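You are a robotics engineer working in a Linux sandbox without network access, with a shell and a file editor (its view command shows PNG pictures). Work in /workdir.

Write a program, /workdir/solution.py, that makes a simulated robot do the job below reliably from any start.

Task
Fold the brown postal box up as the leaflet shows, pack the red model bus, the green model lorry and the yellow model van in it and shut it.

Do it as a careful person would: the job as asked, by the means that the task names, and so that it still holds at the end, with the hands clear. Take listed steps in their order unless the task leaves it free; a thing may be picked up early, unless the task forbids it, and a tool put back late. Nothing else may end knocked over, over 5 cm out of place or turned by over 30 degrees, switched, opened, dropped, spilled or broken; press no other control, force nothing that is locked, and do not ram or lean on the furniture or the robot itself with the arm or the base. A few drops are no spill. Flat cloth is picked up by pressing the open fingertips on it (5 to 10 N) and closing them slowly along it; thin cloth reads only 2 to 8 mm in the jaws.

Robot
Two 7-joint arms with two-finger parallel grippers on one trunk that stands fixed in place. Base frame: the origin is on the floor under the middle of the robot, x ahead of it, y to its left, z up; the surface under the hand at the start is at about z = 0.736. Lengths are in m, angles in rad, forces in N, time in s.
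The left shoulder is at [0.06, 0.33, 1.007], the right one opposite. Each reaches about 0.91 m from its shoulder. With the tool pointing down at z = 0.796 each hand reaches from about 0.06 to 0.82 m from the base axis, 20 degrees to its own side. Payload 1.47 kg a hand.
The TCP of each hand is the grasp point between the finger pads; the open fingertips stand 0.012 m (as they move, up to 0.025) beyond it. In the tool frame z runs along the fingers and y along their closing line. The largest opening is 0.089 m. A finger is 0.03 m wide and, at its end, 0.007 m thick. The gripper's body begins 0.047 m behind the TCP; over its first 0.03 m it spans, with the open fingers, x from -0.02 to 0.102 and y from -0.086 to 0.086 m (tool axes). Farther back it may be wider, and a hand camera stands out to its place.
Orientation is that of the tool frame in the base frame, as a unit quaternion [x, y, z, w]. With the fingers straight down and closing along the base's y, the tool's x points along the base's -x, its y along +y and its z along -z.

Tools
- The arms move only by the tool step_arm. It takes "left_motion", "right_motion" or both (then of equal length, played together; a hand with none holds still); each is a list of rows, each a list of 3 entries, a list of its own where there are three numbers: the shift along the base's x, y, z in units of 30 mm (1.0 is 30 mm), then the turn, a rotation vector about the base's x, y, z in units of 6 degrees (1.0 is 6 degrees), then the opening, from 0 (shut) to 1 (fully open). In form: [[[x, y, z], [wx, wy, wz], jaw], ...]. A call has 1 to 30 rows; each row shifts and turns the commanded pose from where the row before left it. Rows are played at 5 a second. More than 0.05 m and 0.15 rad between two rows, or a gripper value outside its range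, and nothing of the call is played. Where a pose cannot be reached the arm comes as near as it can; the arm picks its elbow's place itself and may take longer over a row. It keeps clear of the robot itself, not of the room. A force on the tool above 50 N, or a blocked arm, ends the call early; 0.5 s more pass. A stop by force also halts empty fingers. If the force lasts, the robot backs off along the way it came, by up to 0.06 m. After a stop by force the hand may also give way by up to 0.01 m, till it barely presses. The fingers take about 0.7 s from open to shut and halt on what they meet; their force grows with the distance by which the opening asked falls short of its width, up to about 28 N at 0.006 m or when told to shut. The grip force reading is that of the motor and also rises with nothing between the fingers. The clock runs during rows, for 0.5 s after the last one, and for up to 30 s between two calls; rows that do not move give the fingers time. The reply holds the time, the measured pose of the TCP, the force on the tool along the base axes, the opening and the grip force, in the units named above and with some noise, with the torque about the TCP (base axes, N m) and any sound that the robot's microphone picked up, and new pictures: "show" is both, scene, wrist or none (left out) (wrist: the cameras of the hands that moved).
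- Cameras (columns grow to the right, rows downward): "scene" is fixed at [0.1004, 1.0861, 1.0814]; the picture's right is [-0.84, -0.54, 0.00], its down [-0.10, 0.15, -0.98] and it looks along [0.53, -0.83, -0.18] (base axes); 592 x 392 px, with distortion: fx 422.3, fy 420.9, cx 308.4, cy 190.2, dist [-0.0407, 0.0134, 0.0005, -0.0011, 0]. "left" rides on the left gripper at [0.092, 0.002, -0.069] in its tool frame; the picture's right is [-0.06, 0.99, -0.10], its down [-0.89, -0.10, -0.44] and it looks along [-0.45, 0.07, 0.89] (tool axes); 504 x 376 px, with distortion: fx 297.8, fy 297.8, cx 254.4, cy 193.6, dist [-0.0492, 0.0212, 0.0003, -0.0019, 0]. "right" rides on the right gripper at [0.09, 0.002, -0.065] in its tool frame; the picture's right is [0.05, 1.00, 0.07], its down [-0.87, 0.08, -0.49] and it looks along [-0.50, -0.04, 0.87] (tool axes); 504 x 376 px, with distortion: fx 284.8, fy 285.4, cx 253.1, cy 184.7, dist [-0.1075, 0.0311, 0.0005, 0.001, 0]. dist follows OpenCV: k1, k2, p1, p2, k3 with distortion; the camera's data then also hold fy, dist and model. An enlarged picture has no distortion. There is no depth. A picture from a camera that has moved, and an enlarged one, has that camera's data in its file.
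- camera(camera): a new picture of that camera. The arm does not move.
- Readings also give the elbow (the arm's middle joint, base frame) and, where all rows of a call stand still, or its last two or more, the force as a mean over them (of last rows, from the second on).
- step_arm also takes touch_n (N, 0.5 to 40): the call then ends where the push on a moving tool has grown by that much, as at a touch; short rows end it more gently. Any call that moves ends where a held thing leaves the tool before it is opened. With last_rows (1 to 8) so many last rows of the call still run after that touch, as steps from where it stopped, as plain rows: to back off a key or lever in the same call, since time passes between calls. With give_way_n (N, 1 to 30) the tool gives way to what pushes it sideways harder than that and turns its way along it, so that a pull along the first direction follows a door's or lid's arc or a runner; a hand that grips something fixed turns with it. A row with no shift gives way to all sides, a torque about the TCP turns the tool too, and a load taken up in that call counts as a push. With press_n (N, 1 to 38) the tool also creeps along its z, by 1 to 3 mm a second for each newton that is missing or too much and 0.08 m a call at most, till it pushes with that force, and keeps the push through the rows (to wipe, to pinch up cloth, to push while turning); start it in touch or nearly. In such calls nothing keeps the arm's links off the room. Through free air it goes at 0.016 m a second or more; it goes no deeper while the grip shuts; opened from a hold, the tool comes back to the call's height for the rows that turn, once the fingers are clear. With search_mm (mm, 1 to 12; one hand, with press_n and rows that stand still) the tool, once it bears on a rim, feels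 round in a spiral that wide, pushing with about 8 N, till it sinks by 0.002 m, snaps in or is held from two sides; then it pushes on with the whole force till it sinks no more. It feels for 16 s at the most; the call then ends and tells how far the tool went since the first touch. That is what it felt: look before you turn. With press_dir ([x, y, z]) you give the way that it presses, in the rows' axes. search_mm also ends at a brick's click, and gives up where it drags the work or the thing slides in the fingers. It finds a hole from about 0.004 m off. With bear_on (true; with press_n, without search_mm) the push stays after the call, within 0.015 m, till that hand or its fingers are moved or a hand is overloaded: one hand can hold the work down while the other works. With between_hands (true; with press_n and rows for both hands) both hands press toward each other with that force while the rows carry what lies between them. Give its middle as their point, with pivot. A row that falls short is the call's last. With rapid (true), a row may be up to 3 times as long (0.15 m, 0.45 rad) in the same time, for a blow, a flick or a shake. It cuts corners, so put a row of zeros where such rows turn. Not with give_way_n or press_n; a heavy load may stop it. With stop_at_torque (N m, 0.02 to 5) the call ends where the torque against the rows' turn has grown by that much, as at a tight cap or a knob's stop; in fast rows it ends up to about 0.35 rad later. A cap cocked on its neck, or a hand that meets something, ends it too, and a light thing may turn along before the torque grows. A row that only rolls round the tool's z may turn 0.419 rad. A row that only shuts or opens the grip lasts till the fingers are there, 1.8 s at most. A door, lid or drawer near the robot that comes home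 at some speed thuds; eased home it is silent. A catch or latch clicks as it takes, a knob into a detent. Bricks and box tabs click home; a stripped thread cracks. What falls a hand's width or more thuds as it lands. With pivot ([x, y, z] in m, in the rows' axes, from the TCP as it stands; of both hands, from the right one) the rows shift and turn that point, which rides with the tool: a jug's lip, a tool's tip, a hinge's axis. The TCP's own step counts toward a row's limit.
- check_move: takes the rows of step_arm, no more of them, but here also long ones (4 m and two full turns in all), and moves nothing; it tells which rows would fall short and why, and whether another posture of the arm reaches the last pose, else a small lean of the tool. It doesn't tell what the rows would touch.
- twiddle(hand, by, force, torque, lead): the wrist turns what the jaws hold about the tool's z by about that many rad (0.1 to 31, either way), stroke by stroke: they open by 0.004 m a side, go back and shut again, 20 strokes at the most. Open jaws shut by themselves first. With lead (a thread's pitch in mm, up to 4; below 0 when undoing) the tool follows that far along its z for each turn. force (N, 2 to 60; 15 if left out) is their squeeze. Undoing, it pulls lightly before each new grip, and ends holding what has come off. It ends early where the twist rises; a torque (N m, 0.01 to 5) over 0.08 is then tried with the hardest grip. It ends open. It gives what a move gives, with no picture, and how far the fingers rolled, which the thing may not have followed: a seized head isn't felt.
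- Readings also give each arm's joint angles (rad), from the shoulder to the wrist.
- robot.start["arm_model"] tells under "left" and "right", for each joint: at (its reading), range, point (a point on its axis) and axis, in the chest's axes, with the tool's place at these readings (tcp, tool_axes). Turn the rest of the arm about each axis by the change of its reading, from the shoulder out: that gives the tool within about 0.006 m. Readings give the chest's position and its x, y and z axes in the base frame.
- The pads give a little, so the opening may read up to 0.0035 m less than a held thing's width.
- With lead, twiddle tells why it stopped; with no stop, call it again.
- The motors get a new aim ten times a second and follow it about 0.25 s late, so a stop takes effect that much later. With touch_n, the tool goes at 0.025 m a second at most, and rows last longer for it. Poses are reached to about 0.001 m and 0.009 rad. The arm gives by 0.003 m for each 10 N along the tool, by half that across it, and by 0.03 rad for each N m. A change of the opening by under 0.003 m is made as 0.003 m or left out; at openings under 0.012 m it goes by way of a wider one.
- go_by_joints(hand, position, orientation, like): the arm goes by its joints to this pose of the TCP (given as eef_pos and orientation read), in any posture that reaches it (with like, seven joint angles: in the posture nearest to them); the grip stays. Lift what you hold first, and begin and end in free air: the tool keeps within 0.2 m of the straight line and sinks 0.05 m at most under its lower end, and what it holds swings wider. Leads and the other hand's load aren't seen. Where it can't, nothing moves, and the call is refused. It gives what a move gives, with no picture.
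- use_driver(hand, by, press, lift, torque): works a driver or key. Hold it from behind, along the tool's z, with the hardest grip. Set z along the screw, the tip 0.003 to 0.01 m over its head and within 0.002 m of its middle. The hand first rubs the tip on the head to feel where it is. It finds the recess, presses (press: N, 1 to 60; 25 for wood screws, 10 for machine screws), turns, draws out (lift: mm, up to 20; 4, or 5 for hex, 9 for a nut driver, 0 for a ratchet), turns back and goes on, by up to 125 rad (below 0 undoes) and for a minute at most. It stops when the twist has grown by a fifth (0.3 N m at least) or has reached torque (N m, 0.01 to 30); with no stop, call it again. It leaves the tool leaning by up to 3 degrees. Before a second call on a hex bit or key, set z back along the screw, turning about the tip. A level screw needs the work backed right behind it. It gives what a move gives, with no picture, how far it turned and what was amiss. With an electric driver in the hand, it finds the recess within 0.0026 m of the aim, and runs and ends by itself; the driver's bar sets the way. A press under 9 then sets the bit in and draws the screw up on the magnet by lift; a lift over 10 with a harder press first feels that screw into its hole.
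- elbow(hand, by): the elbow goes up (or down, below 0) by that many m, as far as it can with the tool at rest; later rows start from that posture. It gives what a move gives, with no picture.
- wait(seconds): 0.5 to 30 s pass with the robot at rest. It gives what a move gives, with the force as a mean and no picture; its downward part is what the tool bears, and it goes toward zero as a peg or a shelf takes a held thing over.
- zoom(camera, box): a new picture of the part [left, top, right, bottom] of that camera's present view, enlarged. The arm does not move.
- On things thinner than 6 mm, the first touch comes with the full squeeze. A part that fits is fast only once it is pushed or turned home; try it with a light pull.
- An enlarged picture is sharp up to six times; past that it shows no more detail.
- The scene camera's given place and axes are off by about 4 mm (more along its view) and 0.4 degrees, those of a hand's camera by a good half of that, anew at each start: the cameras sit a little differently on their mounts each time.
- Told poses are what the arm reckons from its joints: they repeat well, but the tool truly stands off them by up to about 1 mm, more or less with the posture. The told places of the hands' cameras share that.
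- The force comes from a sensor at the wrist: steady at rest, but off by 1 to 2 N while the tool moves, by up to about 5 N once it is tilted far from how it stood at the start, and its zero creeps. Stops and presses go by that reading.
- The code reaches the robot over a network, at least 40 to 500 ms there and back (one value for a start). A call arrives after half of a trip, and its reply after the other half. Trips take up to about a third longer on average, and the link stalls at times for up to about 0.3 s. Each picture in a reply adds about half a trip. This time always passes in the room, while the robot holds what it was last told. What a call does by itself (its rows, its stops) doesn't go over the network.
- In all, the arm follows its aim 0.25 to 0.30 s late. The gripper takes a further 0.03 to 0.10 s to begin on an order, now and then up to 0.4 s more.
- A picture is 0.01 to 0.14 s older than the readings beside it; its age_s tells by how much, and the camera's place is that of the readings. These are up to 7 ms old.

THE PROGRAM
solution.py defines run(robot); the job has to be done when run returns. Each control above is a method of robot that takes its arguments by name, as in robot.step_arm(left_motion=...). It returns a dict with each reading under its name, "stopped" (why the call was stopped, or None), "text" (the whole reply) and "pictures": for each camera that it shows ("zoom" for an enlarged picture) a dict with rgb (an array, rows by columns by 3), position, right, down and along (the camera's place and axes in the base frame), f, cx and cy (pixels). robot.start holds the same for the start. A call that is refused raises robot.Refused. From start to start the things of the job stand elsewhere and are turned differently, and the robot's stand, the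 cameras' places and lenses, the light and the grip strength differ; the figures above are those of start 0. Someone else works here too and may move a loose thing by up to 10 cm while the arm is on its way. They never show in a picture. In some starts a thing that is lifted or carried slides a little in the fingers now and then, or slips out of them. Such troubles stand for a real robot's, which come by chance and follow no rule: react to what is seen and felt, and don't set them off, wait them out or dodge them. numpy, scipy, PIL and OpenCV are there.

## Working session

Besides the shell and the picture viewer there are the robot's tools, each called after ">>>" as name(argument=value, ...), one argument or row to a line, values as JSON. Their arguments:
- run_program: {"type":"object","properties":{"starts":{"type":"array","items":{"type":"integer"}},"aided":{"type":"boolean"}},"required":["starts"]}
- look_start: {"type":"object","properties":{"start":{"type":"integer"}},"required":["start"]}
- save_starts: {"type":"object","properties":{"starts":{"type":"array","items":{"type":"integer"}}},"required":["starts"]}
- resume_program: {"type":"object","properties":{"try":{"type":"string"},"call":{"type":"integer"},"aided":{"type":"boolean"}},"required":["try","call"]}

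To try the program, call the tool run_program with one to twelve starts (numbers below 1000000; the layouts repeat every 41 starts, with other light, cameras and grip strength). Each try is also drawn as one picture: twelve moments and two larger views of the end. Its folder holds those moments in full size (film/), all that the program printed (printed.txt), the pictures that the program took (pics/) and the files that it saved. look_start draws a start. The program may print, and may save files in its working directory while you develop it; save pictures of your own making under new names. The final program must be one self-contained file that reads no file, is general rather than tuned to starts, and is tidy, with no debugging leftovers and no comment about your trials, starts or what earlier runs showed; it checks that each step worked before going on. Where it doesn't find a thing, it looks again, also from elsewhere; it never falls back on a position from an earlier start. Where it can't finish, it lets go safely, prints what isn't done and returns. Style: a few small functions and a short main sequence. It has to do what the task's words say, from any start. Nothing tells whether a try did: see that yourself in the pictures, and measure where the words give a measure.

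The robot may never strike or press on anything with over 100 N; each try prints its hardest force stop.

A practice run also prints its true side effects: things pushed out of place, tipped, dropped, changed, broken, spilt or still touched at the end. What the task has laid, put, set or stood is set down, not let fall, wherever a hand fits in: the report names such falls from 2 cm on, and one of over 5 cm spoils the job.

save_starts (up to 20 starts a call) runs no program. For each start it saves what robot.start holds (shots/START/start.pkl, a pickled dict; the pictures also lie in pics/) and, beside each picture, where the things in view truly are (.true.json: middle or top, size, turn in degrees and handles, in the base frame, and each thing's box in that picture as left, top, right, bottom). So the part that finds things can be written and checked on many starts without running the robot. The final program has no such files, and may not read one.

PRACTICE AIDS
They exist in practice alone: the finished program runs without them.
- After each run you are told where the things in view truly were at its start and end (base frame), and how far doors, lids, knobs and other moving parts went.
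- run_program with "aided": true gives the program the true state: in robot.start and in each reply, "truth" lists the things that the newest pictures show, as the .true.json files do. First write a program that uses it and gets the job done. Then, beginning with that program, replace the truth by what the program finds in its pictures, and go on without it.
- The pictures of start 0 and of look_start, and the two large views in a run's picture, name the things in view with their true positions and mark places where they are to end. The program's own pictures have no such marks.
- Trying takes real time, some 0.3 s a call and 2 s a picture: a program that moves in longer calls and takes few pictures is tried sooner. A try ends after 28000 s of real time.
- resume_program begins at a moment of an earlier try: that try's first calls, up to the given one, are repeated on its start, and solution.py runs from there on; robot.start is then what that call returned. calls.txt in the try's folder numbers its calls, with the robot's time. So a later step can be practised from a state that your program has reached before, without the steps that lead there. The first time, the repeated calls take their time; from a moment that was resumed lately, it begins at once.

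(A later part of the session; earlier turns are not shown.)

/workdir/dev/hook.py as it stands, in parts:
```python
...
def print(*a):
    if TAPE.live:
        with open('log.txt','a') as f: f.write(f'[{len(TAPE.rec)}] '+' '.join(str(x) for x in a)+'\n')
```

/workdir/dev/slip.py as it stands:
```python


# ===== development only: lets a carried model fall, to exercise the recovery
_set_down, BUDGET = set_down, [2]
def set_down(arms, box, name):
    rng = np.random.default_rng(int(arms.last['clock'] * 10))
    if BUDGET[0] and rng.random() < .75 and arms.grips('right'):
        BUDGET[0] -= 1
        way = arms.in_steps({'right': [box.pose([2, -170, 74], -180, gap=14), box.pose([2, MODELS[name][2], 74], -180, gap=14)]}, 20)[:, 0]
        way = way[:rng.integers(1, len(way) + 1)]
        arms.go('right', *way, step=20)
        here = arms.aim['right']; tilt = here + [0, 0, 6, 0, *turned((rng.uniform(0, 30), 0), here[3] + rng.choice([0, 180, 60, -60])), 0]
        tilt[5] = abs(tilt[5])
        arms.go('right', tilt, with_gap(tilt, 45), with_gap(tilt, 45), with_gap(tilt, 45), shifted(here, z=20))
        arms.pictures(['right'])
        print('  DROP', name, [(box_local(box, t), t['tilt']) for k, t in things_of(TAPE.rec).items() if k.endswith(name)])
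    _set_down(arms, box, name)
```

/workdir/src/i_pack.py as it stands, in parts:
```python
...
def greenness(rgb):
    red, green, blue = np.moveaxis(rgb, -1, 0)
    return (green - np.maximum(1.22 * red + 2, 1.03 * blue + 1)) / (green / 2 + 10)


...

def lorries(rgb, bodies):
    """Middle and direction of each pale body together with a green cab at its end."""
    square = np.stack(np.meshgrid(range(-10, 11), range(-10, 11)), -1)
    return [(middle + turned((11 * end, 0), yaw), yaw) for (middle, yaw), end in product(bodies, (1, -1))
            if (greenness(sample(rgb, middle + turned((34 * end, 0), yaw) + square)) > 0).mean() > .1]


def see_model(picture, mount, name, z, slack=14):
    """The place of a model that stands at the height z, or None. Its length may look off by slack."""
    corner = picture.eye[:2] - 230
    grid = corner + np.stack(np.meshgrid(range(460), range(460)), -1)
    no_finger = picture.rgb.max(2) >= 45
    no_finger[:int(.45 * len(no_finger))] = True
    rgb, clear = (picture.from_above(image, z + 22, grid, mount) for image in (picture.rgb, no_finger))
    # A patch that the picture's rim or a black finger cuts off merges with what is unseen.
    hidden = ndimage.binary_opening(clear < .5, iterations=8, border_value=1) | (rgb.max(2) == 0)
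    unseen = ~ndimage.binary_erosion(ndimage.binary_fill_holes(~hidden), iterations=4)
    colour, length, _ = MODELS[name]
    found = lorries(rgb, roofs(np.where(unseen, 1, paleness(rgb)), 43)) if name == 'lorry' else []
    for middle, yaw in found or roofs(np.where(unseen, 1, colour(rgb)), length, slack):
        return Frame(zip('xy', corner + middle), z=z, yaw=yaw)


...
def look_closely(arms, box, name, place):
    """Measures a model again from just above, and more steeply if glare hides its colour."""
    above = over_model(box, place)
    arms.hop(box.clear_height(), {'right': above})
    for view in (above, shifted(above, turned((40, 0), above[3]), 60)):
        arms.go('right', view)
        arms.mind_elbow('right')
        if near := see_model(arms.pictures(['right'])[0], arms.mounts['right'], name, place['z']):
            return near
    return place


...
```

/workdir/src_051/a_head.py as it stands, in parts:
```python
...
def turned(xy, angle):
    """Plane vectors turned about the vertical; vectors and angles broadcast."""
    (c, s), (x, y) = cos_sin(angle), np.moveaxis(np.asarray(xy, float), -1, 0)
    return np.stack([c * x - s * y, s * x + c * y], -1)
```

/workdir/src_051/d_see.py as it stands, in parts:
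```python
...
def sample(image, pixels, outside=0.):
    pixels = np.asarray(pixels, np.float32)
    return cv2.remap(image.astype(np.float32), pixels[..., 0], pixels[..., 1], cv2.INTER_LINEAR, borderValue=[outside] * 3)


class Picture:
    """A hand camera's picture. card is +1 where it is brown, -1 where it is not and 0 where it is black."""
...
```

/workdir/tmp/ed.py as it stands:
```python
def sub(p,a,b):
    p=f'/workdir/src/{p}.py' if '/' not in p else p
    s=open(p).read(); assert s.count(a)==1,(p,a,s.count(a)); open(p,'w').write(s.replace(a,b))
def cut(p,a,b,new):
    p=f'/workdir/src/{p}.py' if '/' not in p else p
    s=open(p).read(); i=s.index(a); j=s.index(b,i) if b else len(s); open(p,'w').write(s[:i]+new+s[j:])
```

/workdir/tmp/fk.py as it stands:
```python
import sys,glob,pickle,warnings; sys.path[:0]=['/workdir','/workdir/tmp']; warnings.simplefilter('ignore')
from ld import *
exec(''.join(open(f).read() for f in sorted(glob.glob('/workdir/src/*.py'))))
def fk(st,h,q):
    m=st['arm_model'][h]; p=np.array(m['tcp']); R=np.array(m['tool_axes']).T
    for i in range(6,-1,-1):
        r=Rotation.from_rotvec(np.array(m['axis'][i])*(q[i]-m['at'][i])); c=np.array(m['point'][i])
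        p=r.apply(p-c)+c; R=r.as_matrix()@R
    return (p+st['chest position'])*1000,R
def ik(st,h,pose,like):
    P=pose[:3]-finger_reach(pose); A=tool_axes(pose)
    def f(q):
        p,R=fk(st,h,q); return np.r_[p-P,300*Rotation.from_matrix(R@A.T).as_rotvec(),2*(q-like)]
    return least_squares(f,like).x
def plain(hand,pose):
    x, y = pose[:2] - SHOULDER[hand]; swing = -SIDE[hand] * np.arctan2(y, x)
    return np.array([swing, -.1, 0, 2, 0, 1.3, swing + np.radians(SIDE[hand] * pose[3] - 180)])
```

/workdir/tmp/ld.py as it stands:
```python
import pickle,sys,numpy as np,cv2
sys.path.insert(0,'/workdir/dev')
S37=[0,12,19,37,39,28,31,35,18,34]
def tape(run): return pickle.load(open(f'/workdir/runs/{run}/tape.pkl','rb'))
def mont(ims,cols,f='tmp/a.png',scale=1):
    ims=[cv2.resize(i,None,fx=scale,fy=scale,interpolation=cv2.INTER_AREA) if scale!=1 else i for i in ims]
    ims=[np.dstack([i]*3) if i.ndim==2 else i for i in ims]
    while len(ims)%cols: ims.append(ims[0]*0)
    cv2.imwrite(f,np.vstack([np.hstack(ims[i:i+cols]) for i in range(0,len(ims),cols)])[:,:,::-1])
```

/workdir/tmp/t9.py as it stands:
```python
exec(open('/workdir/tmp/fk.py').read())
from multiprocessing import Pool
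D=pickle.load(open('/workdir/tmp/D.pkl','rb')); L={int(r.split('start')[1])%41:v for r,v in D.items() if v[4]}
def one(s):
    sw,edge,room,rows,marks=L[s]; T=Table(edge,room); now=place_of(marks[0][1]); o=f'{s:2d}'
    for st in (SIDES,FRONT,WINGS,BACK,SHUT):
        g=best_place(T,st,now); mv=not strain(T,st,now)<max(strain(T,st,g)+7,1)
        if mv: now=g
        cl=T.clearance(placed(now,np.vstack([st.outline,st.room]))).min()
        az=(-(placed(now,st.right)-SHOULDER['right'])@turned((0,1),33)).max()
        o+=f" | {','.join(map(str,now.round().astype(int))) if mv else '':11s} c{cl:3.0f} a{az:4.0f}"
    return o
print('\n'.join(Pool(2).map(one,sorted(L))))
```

View /workdir/tmp/a.png

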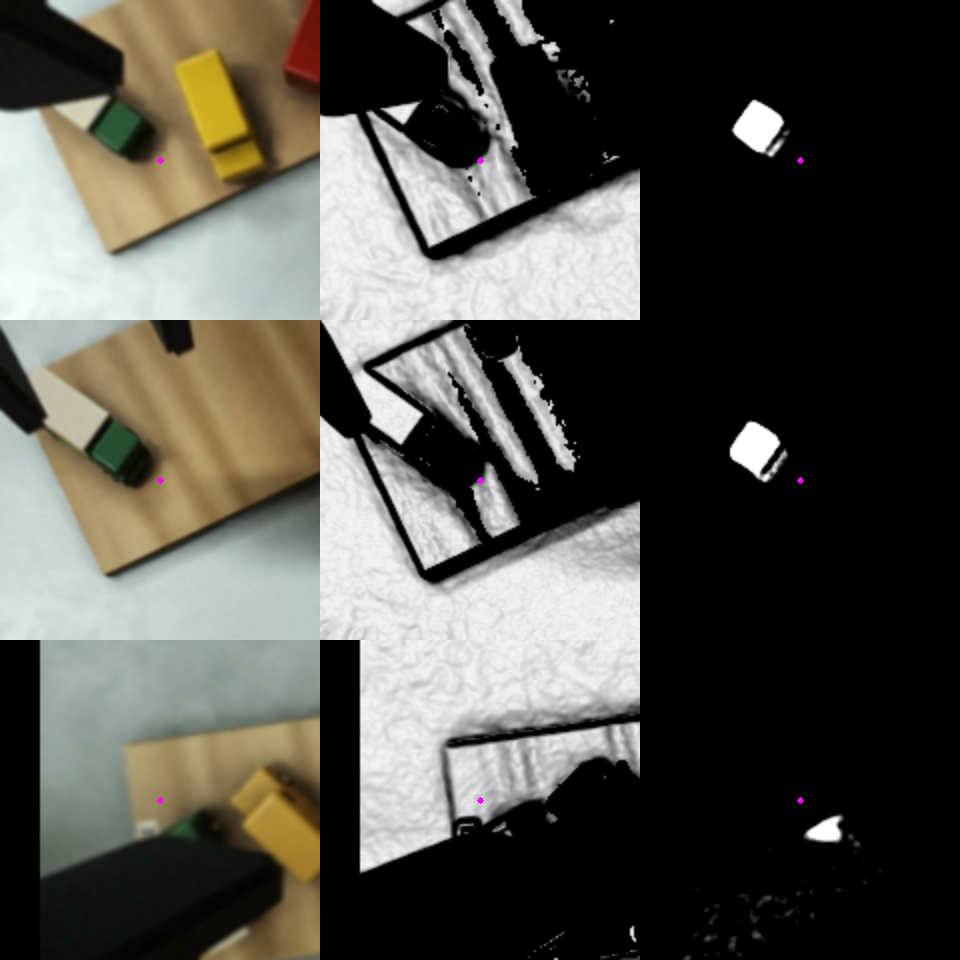

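```bash
cd /workdir && cat > tmp/t22.py <<'E'
exec(open('/workdir/tmp/fk.py').read())
from multiprocessing import Pool
_l=lorries; got=[]
def lorries(rgb,b):
    sq=np.stack(np.meshgrid(range(-10, 11), range(-10, 11)), -1)
    for (m,y),e in product(b,(1,-1)):
        g=(greenness(sample(rgb,m+turned((34*e,0),y)+sq))>0).mean()
        if g>.1:
            c=np.median(sample(rgb,m+sq*.6),(0,1)); got.append((m+turned((11*e,0),y),g,c.min()/c.max(),c))
    return _l(rgb,b)
def one(d):
    o=[]
    st,rec=tape(d.split('/')[-1]); z0=[t for t in st['truth'] if t['name']=='brown postal box'][0]['centre'][2]*1000-1.5
    for i,(n,k,r) in enumerate(rec):
        if n!='camera' or not('find_m' in r['where'] or 'pick' in r['where']): continue
        p=Picture('right',r['pictures']['right']); T={t['name'].split()[-1]:t for t in r['truth']}
        got.clear(); see_model(p,np.zeros(6),'lorry',z0+9)
        for m,g,q,c in got[:1]:
            ok='lorry' in T and np.linalg.norm(m+p.eye[:2]-230-np.array(T['lorry']['centre'][:2])*1000)<15
            o.append((ok,round(g,2),round(float(q),2),d[-11:],i+1))
    return o
R=sum(Pool(8).map(one,sorted(sum([glob.glob(f'/workdir/runs/{a}_start*') for a in sys.argv[1:]],[]))),[])
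print([r[1:] for r in R if not r[0]]); G=[r for r in R if r[0]]; print(len(G),sorted(G,key=lambda r:r[1])[:8],'\n',sorted(G,key=lambda r:r[2])[:12])
E
python3 tmp/t22.py 044 045 046 047 049 050 051 | sed 's/np.float64//g; s/np.True_,//g'
```

```text
[((0.18), 0.62, '050_start60', 306), ((0.36), 0.6, '51_start121', 282), ((0.4), 0.6, '51_start121', 300), ((0.39), 0.61, '51_start121', 317), ((0.31), 0.59, '51_start121', 321), ((0.11), 0.69, '051_start82', 293), ((0.32), 0.62, '051_start87', 386)]
366 [( (0.1), 0.9, '049_start38', 346), ( (0.15), 0.76, '051_start87', 383), ( (0.16), 0.9, '049_start38', 288), ( (0.17), 0.9, '049_start31', 327), ( (0.18), 0.95, '046_start16', 297), ( (0.18), 0.95, '047_start16', 294), ( (0.19), 1.0, '047_start21', 313), ( (0.2), 0.92, '047_start30', 267)] 
 [( (0.79), 0.62, '/045_start6', 316), ( (0.8), 0.63, '/045_start6', 331), ( (0.76), 0.63, '049_start36', 376), ( (0.72), 0.63, '051_start93', 416), ( (0.76), 0.64, '/045_start6', 319), ( (0.82), 0.64, '051_start93', 380), ( (0.77), 0.64, '051_start93', 404), ( (0.82), 0.65, '049_start34', 360), ( (0.78), 0.65, '051_start93', 428), ( (0.67), 0.66, '047_start25', 275), ( (0.76), 0.66, '049_start34', 320), ( (0.85), 0.66, '051_start93', 406)]
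```

```bash
cd /workdir && cat > tmp/e1.py <<'E'
import sys; sys.path[:0]=['/workdir/tmp']
from ed import *
cut('i_pack','def lorries(','def see_model(','''def lorries(rgb, bodies):
    """Middle and direction of each pale body together with a green cab at its end."""
    square, found = np.stack(np.meshgrid(range(-10, 11), range(-10, 11)), -1), []
    for (middle, yaw), end in product(bodies, (1, -1)):
        tint = np.median(sample(rgb, middle + .6 * square), (0, 1))
        cab = greenness(sample(rgb, middle + turned((34 * end, 0), yaw) + square)) > 0
        # A tinted patch may be a stripe of the wooden board, so it needs a clearer cab.
        if cab.mean() > np.interp(tint.min() / tint.max(), [.62, .75], [.5, .1]):
            found.append((middle + turned((11 * end, 0), yaw), yaw))
    return found


''')
sub('i_pack','turned((40, 0), above[3]), 60)','turned((25, 0), above[3]), 60)')
E
python3 tmp/e1.py; python3 tmp/t13.py 049 050 051 | cut -c1-3000; cat tmp/t14.py; python3 tmp/t14.py; python3 tmp/t9.py
```

```text
/049_start3 324 van pick None; 049_start32 468 bus pick [13.  3.]; 049_start34 382 van pick None; 049_start34 396 van pick None; 049_start38 288 van pick None; 050_start44 348 van pick None; 050_start71 307 van pick None; 050_start71 309 van pick None; 050_start71 352 lorry pick None; 050_start71 354 lorry pick None; 050_start75 369 van pick None; 050_start75 371 van pick None; 050_start79 303 van pick None; 51_start100 325 lorry 55 [21.  2.]; 51_start100 381 bus 55 [66. 21.]; 51_start100 407 bus 14 [66. 26.]; 51_start100 407 bus 55 [66. 26.]; 51_start100 421 van pick None; 51_start100 423 van pick None; 51_start121 282 lorry 55 [24.  0.]; 51_start121 300 lorry 55 [24.  0.]; 51_start121 317 lorry 55 [24.  0.]; 51_start121 321 lorry pick None; 051_start82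 382 van pick None; 051_start82 384 van pick None; 051_start87 361 van pick None; 051_start91 374 van pick None; 051_start93 353 van 55 [30.  3.]; 051_start93 361 lorry pick None; 051_start93 378 van 55 [30.  3.]; 051_start93 391 lorry pick None; 051_start93 402 van 55 [30.  2.]; 051_start93 426 van 55 [30.  2.]
[(('bus', 'pick', False), 1), (('bus', 'pick', True), 49), (('bus', 14, False), 1), (('bus', 14, None), 169), (('bus', 14, True), 125), (('bus', 55, False), 2), (('bus', 55, None), 168), (('bus', 55, True), 125), (('lorry', 'pick', None), 5), (('lorry', 'pick', True), 51), (('lorry', 14, None), 156), (('lorry', 14, True), 139), (('lorry', 55, False), 4), (('lorry', 55, None), 152), (('lorry', 55, True), 139), (('van', 'pick', None), 16), (('van', 'pick', True), 33), (('van', 14, None), 177), (('van', 14, True), 118), (('van', 55, False), 4), (('van', 55, None), 167), (('van', 55, True), 124)]
exec(open('/workdir/tmp/fk.py').read())
import json,os
def chain(st,h,q):
    m=st['arm_model'][h]; P=np.array(m['point'],float); A=np.array(m['axis'],float)
    for i in range(7):
        r=Rotation.from_rotvec(A[i]*(q[i]-m['at'][i])); P[i+1:]=r.apply(P[i+1:]-P[i])+P[i] if i<6 else P[7:]; A[i+1:]=r.apply(A[i+1:]) if i<6 else A[7:]
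    return (P+st['chest position'])*1000,A
D={}
for d in sorted(glob.glob('/workdir/runs/04[4-79]_start*')+glob.glob('/workdir/runs/05*_start*')):
    run=d.split('/')[-1]
    try: st,rec=tape(run); marks,(edge,room)=pickle.load(open(d+'/marks.pkl','rb'))
    except Exception as e: continue
    sw=None
    for r in [st]+[r for _,_,r in rec]:
        for t in r.get('truth') or []:
            if 'switch' in t['name'] and 'tent' in t['name']: sw=np.array(t['centre'])*1000
    rows=[(i+1,r['where'],*chain(st,'right',r['right_joint angles']),'forearm' in r['text'],'blocked' in r['text']) for i,(n,k,r) in enumerate(rec) if 'right_joint angles' in r and n!='camera']
    D[run]=(sw,edge,room,rows,marks)
pickle.dump(D,open('/workdir/tmp/D.pkl','wb'))
 0 | 512,172,0   c 71 a  -5 | 532,124,0   c 93 a   1 | 452,204,-12 c 59 a   1 | 444,196,21  c 77 a-193 | 468,164,-9  c124 a   2
 1 | 436,260,-3  c 19 a-119 | 504,172,0   c 12 a -54 | 416,180,0   c 20 a -15 | 396,204,0   c 26 a-257 | 456,212,-9  c  4 a -45
 2 | 408,100,-6  c -4 a   1 | 468,92,-9   c  8 a  -0 | 340,116,-21 c  5 a  20 |             c 18 a-246 | 356,92,0    c 22 a -13
 3 | 404,292,-6  c 13 a-162 | 520,172,-9  c 18 a -39 | 436,188,-3  c  9 a  -6 | 380,276,0   c 22 a-326 | 348,172,21  c  5 a-135
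 4 | 448,124,-3  c 27 a   2 | 492,108,0   c 27 a  -7 | 356,124,0   c 24 a  -1 |             c 48 a-212 | 368,100,0   c 94 a -13
 5 | 432,116,-9  c 27 a   1 | 456,76,0    c 27 a  -0 | 340,116,0   c 24 a  -3 |             c 37 a-214 | 356,92,0    c 43 a -13
 6 | 512,172,0   c 27 a  -5 | 484,116,0   c 23 a -18 | 416,164,0   c 40 a  -1 | 396,188,0   c 84 a-243 | 432,156,0   c 79 a -25
 7 | 468,172,0   c 40 a -29 | 508,148,0   c 36 a -32 | 408,164,0   c 23 a  -6 | 388,164,0   c 66 a-228 | 412,132,0   c 60 a -16
 8 | 396,220,-21 c 20 a-110 | 500,140,0   c 27 a -30 | 380,132,0   c 21 a   6 |             c 27 a-205 | 428,148,0   c 22 a -21
 9 | 392,148,-21 c 15 a -52 | 448,84,0    c 61 a -11 | 340,100,3   c 20 a   5 |             c 50 a-195 |             c 50 a -34
10 | 448,140,-3  c 19 a -12 | 444,76,0    c 36 a  -7 | 368,132,0   c 28 a  -1 |             c 42 a-212 | 380,108,0   c 26 a -14
11 | 428,156,-12 c 21 a -35 | 464,92,0    c  9 a  -9 | 392,148,0   c 28 a  -1 |             c 27 a-212 | 400,124,0   c 96 a -16
12 | 504,180,0   c 24 a -16 | 524,124,0   c 48 a  -3 | 436,188,-6  c 43 a  -1 | 436,172,21  c 70 a-177 | 452,140,0   c 43 a  -1
13 | 428,124,-12 c 19 a  -9 | 448,84,0    c 64 a -11 | 340,116,0   c 22 a  -3 |             c 68 a-214 | 356,92,0    c 34 a -13
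14 | 456,132,0   c 20 a  -2 | 496,108,0   c 23 a  -5 | 384,148,0   c 21 a  -5 |             c 34 a-216 | 400,124,0   c114 a -16
15 | 456,132,0   c 34 a  -2 | 484,116,0   c 47 a -18 | 372,140,0   c 22 a  -5 |             c 48 a-216 | 392,116,0   c 76 a -14
16 | 464,196,0   c 24 a -51 | 504,148,0   c 56 a -34 | 420,172,0   c 26 a  -6 | 392,180,0   c 60 a-239 | 432,156,0   c 22 a -25
17 | 448,204,-9  c 16 a -64 | 504,148,0   c 60 a -34 | 416,164,0   c 23 a  -1 | 388,156,0   c 26 a-221 | 428,148,0   c 22 a -21
18 | 444,148,-9  c 20 a -20 | 424,68,0    c 22 a -11 | 340,132,0   c 19 a -16 |             c 27 a-227 | 392,116,0   c 27 a -14
19 | 396,236,-18 c -4 a-122 | 524,132,-9  c 21 a  -3 | 340,156,6   c 22 a -48 |             c 22 a-238 | 444,180,-3  c 13 a -34
20 | 448,124,-3  c 21 a   2 | 476,92,0    c 22 a  -3 | 340,116,-3  c 24 a   3 |             c 52 a-218 | 356,92,0    c124 a -13
21 | 440,132,-6  c 16 a  -9 | 480,116,0   c 34 a -21 | 344,116,0   c 23 a  -0 |             c 30 a-211 | 352,100,3   c 20 a -28
22 | 432,164,-12 c 21 a -40 | 480,116,0   c 56 a -21 | 356,124,0   c 30 a  -1 |             c 65 a-212 | 400,124,0   c 22 a -16
23 | 448,124,-3  c 21 a   2 | 444,76,0    c 58 a  -7 | 356,124,0   c 28 a  -1 |             c 45 a-212 | 372,100,0   c118 a -11
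24 | 512,172,0   c 21 a  -5 | 516,132,0   c 53 a -14 | 420,172,0   c 25 a  -6 | 392,180,0   c 70 a-239 | 432,156,0   c102 a -25
25 | 444,124,-6  c 23 a   0 | 444,76,0    c 46 a  -7 | 376,140,0   c 24 a  -3 |             c 41 a-214 | 392,116,0   c105 a -14
26 | 456,132,-3  c 21 a  -1 | 480,116,0   c 28 a -21 | 344,116,0   c 26 a  -0 |             c 54 a-211 | 356,92,0    c 34 a -13
27 | 448,220,-3  c 21 a -79 | 504,148,0   c 22 a -34 | 384,148,0   c 21 a  -5 |             c 40 a-216 | 412,132,0   c 26 a -16
28 | 444,156,-6  c 21 a -27 | 480,116,0   c 30 a -21 | 380,140,0   c 23 a  -1 |             c 88 a-212 | 400,124,0   c 31 a -16
29 | 456,196,-6  c 21 a -54 | 504,148,0   c 54 a -34 | 416,164,0   c 26 a  -1 | 388,164,0   c 65 a-228 | 432,156,0   c 25 a -25
30 | 464,212,0   c 15 a -65 | 512,140,0   c 23 a -23 | 416,172,0   c 23 a  -8 | 392,180,0   c 40 a-239 | 432,156,0   c 44 a -25
31 | 452,204,0   c 15 a -64 | 504,148,0   c 58 a -34 | 380,140,0   c 27 a  -1 |             c 52 a-212 | 432,156,0   c 26 a -25
32 | 428,172,-12 c 23 a -49 | 476,108,0   c 27 a -16 | 348,124,0   c 23 a  -5 |             c 51 a-216 | 412,132,0   c 26 a -16
33 | 432,116,-9  c 20 a   1 | 440,68,0    c 19 a  -2 | 392,148,0   c 40 a  -1 |             c 32 a-212 | 400,124,0   c106 a -16
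34 | 456,132,0   c 26 a  -2 | 480,116,0   c 30 a -21 | 352,188,9   c 21 a -75 |             c 21 a-254 | 392,116,0   c 26 a -14
35 | 436,116,-15 c 20 a   2 | 460,92,0    c 27 a -11 | 340,116,0   c 19 a  -3 |             c 16 a-214 | 356,92,0    c 50 a -13
36 | 500,164,0   c 22 a  -5 |             c 22 a -50 | 416,164,0   c 25 a  -1 | 408,276,0   c 25 a-311 | 436,156,0   c115 a -23
37 | 428,132,-12 c 22 a -15 | 424,60,0    c 45 a  -4 | 368,132,0   c 40 a  -1 |             c 42 a-212 | 380,108,0   c 61 a -14
38 | 460,164,0   c 20 a -26 | 416,60,0    c 27 a  -8 | 340,188,0   c 22 a -63 |             c 26 a-274 | 392,100,0   c 19 a  -0
39 | 404,100,-18 c 21 a  -3 | 420,52,3    c  8 a  -2 | 356,124,0   c 28 a  -1 |             c 35 a-212 | 380,108,0   c 27 a -14
```

```bash
cd /workdir; ls tmp/*.png | head -40; X=dev/slip.py ./mk2 0; cat mk2
```

```text
tmp/a.png
tmp/b.png
#!/bin/bash
# usage: [X=dev/exp.py] mk2 final | mk2 REPAIR(0/1) [run call]
cd /workdir; cat src/*.py $X > solution.py
if [ "$1" != final ]; then
echo "REPAIR=$1" >> solution.py
if [ -n "$2" ]; then echo "RESUME=('$2',$3)" >> solution.py; else echo "RESUME=None" >> solution.py; fi
cat dev/hook.py >> solution.py; fi; python3 -c "import solution"
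```

```bash
cd /workdir; ls runs/00[1-3]*/pics | head -40; ls pics | head
```

```text
000_left.json
000_left.png
000_right.json
000_right.png
000_scene.json
000_scene.png
001_zoom.json
001_zoom.png
002_zoom.json
002_zoom.png
003_zoom.json
003_zoom.png
004_zoom.json
004_zoom.png
005_zoom.json
005_zoom.png
006_zoom.json
006_zoom.png
```

```bash
cd /workdir && ls -d runs/00*; python3 - <<'E'
import cv2,numpy as np
ims=[cv2.imread(f'/workdir/pics/00{i}_zoom.png') for i in range(1,7)]
print([i.shape for i in ims])
cv2.imwrite('/workdir/tmp/a.png',np.vstack([np.hstack([cv2.resize(i,(600,450)) for i in ims[k:k+3]]) for k in (0,3)]))
E
```

```text
runs/003_start8
runs/004_start4
runs/005_start0
runs/006_start0
runs/007_start0
runs/008_start0
runs/009_start0[ WARN:0@0.013] global loadsave.cpp:275 findDecoder imread_('/workdir/pics/001_zoom.png'): can't open/read file: check file path/integrity
[ WARN:0@0.013] global loadsave.cpp:275 findDecoder imread_('/workdir/pics/002_zoom.png'): can't open/read file: check file path/integrity
[ WARN:0@0.013] global loadsave.cpp:275 findDecoder imread_('/workdir/pics/003_zoom.png'): can't open/read file: check file path/integrity
[ WARN:0@0.013] global loadsave.cpp:275 findDecoder imread_('/workdir/pics/004_zoom.png'): can't open/read file: check file path/integrity
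[ WARN:0@0.013] global loadsave.cpp:275 findDecoder imread_('/workdir/pics/005_zoom.png'): can't open/read file: check file path/integrity
[ WARN:0@0.013] global loadsave.cpp:275 findDecoder imread_('/workdir/pics/006_zoom.png'): can't open/read file: check file path/integrity
Traceback (most recent call last):
  File "<stdin>", line 3, in <module>
AttributeError: 'NoneType' object has no attribute 'shape'
```

View /workdir/tmp/a.png

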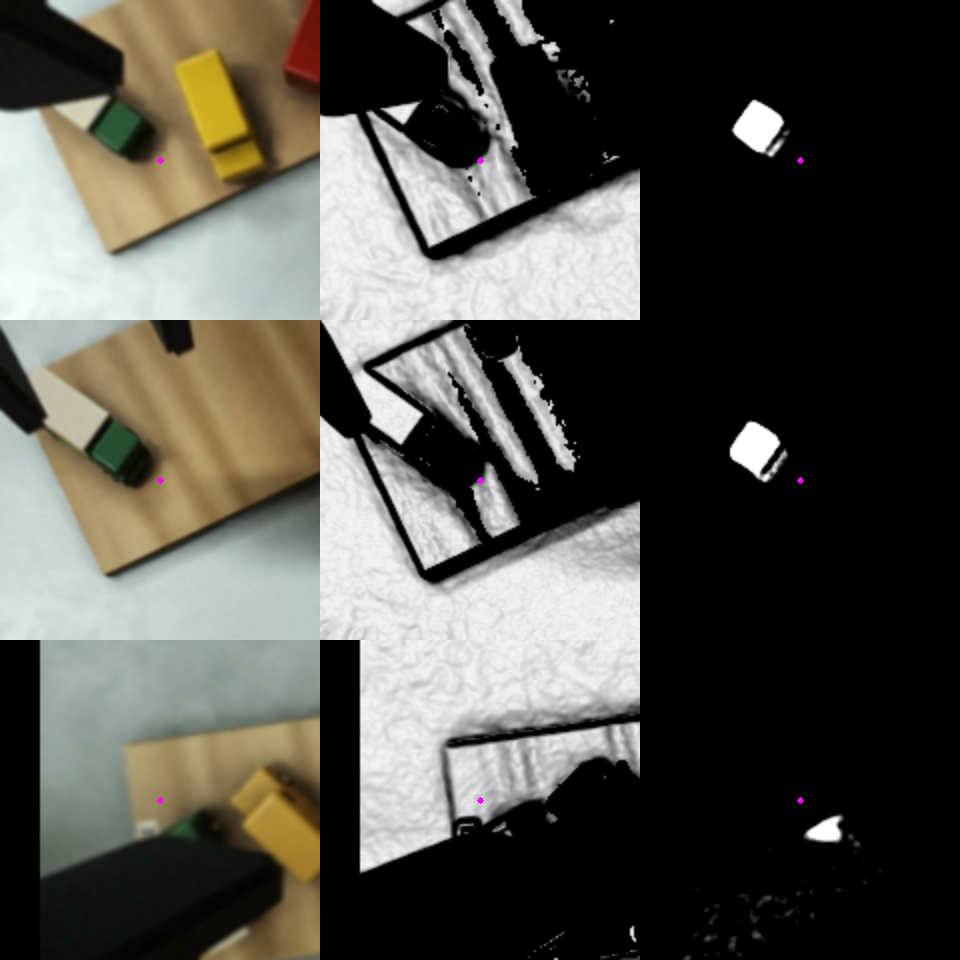

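```bash
cd /workdir && python3 - <<'E'
import cv2,numpy as np
ims=[cv2.imread(f'/workdir/runs/003_start8/pics/00{i}_zoom.png') for i in range(1,7)]
print([i.shape for i in ims])
cv2.imwrite('/workdir/tmp/a.png',np.vstack([np.hstack([cv2.resize(i,(600,500)) for i in ims[k:k+3]]) for k in (0,3)]))
E
```

```text
[(393, 592, 3), (393, 592, 3), (393, 592, 3), (393, 592, 3), (393, 592, 3), (393, 592, 3)]
```

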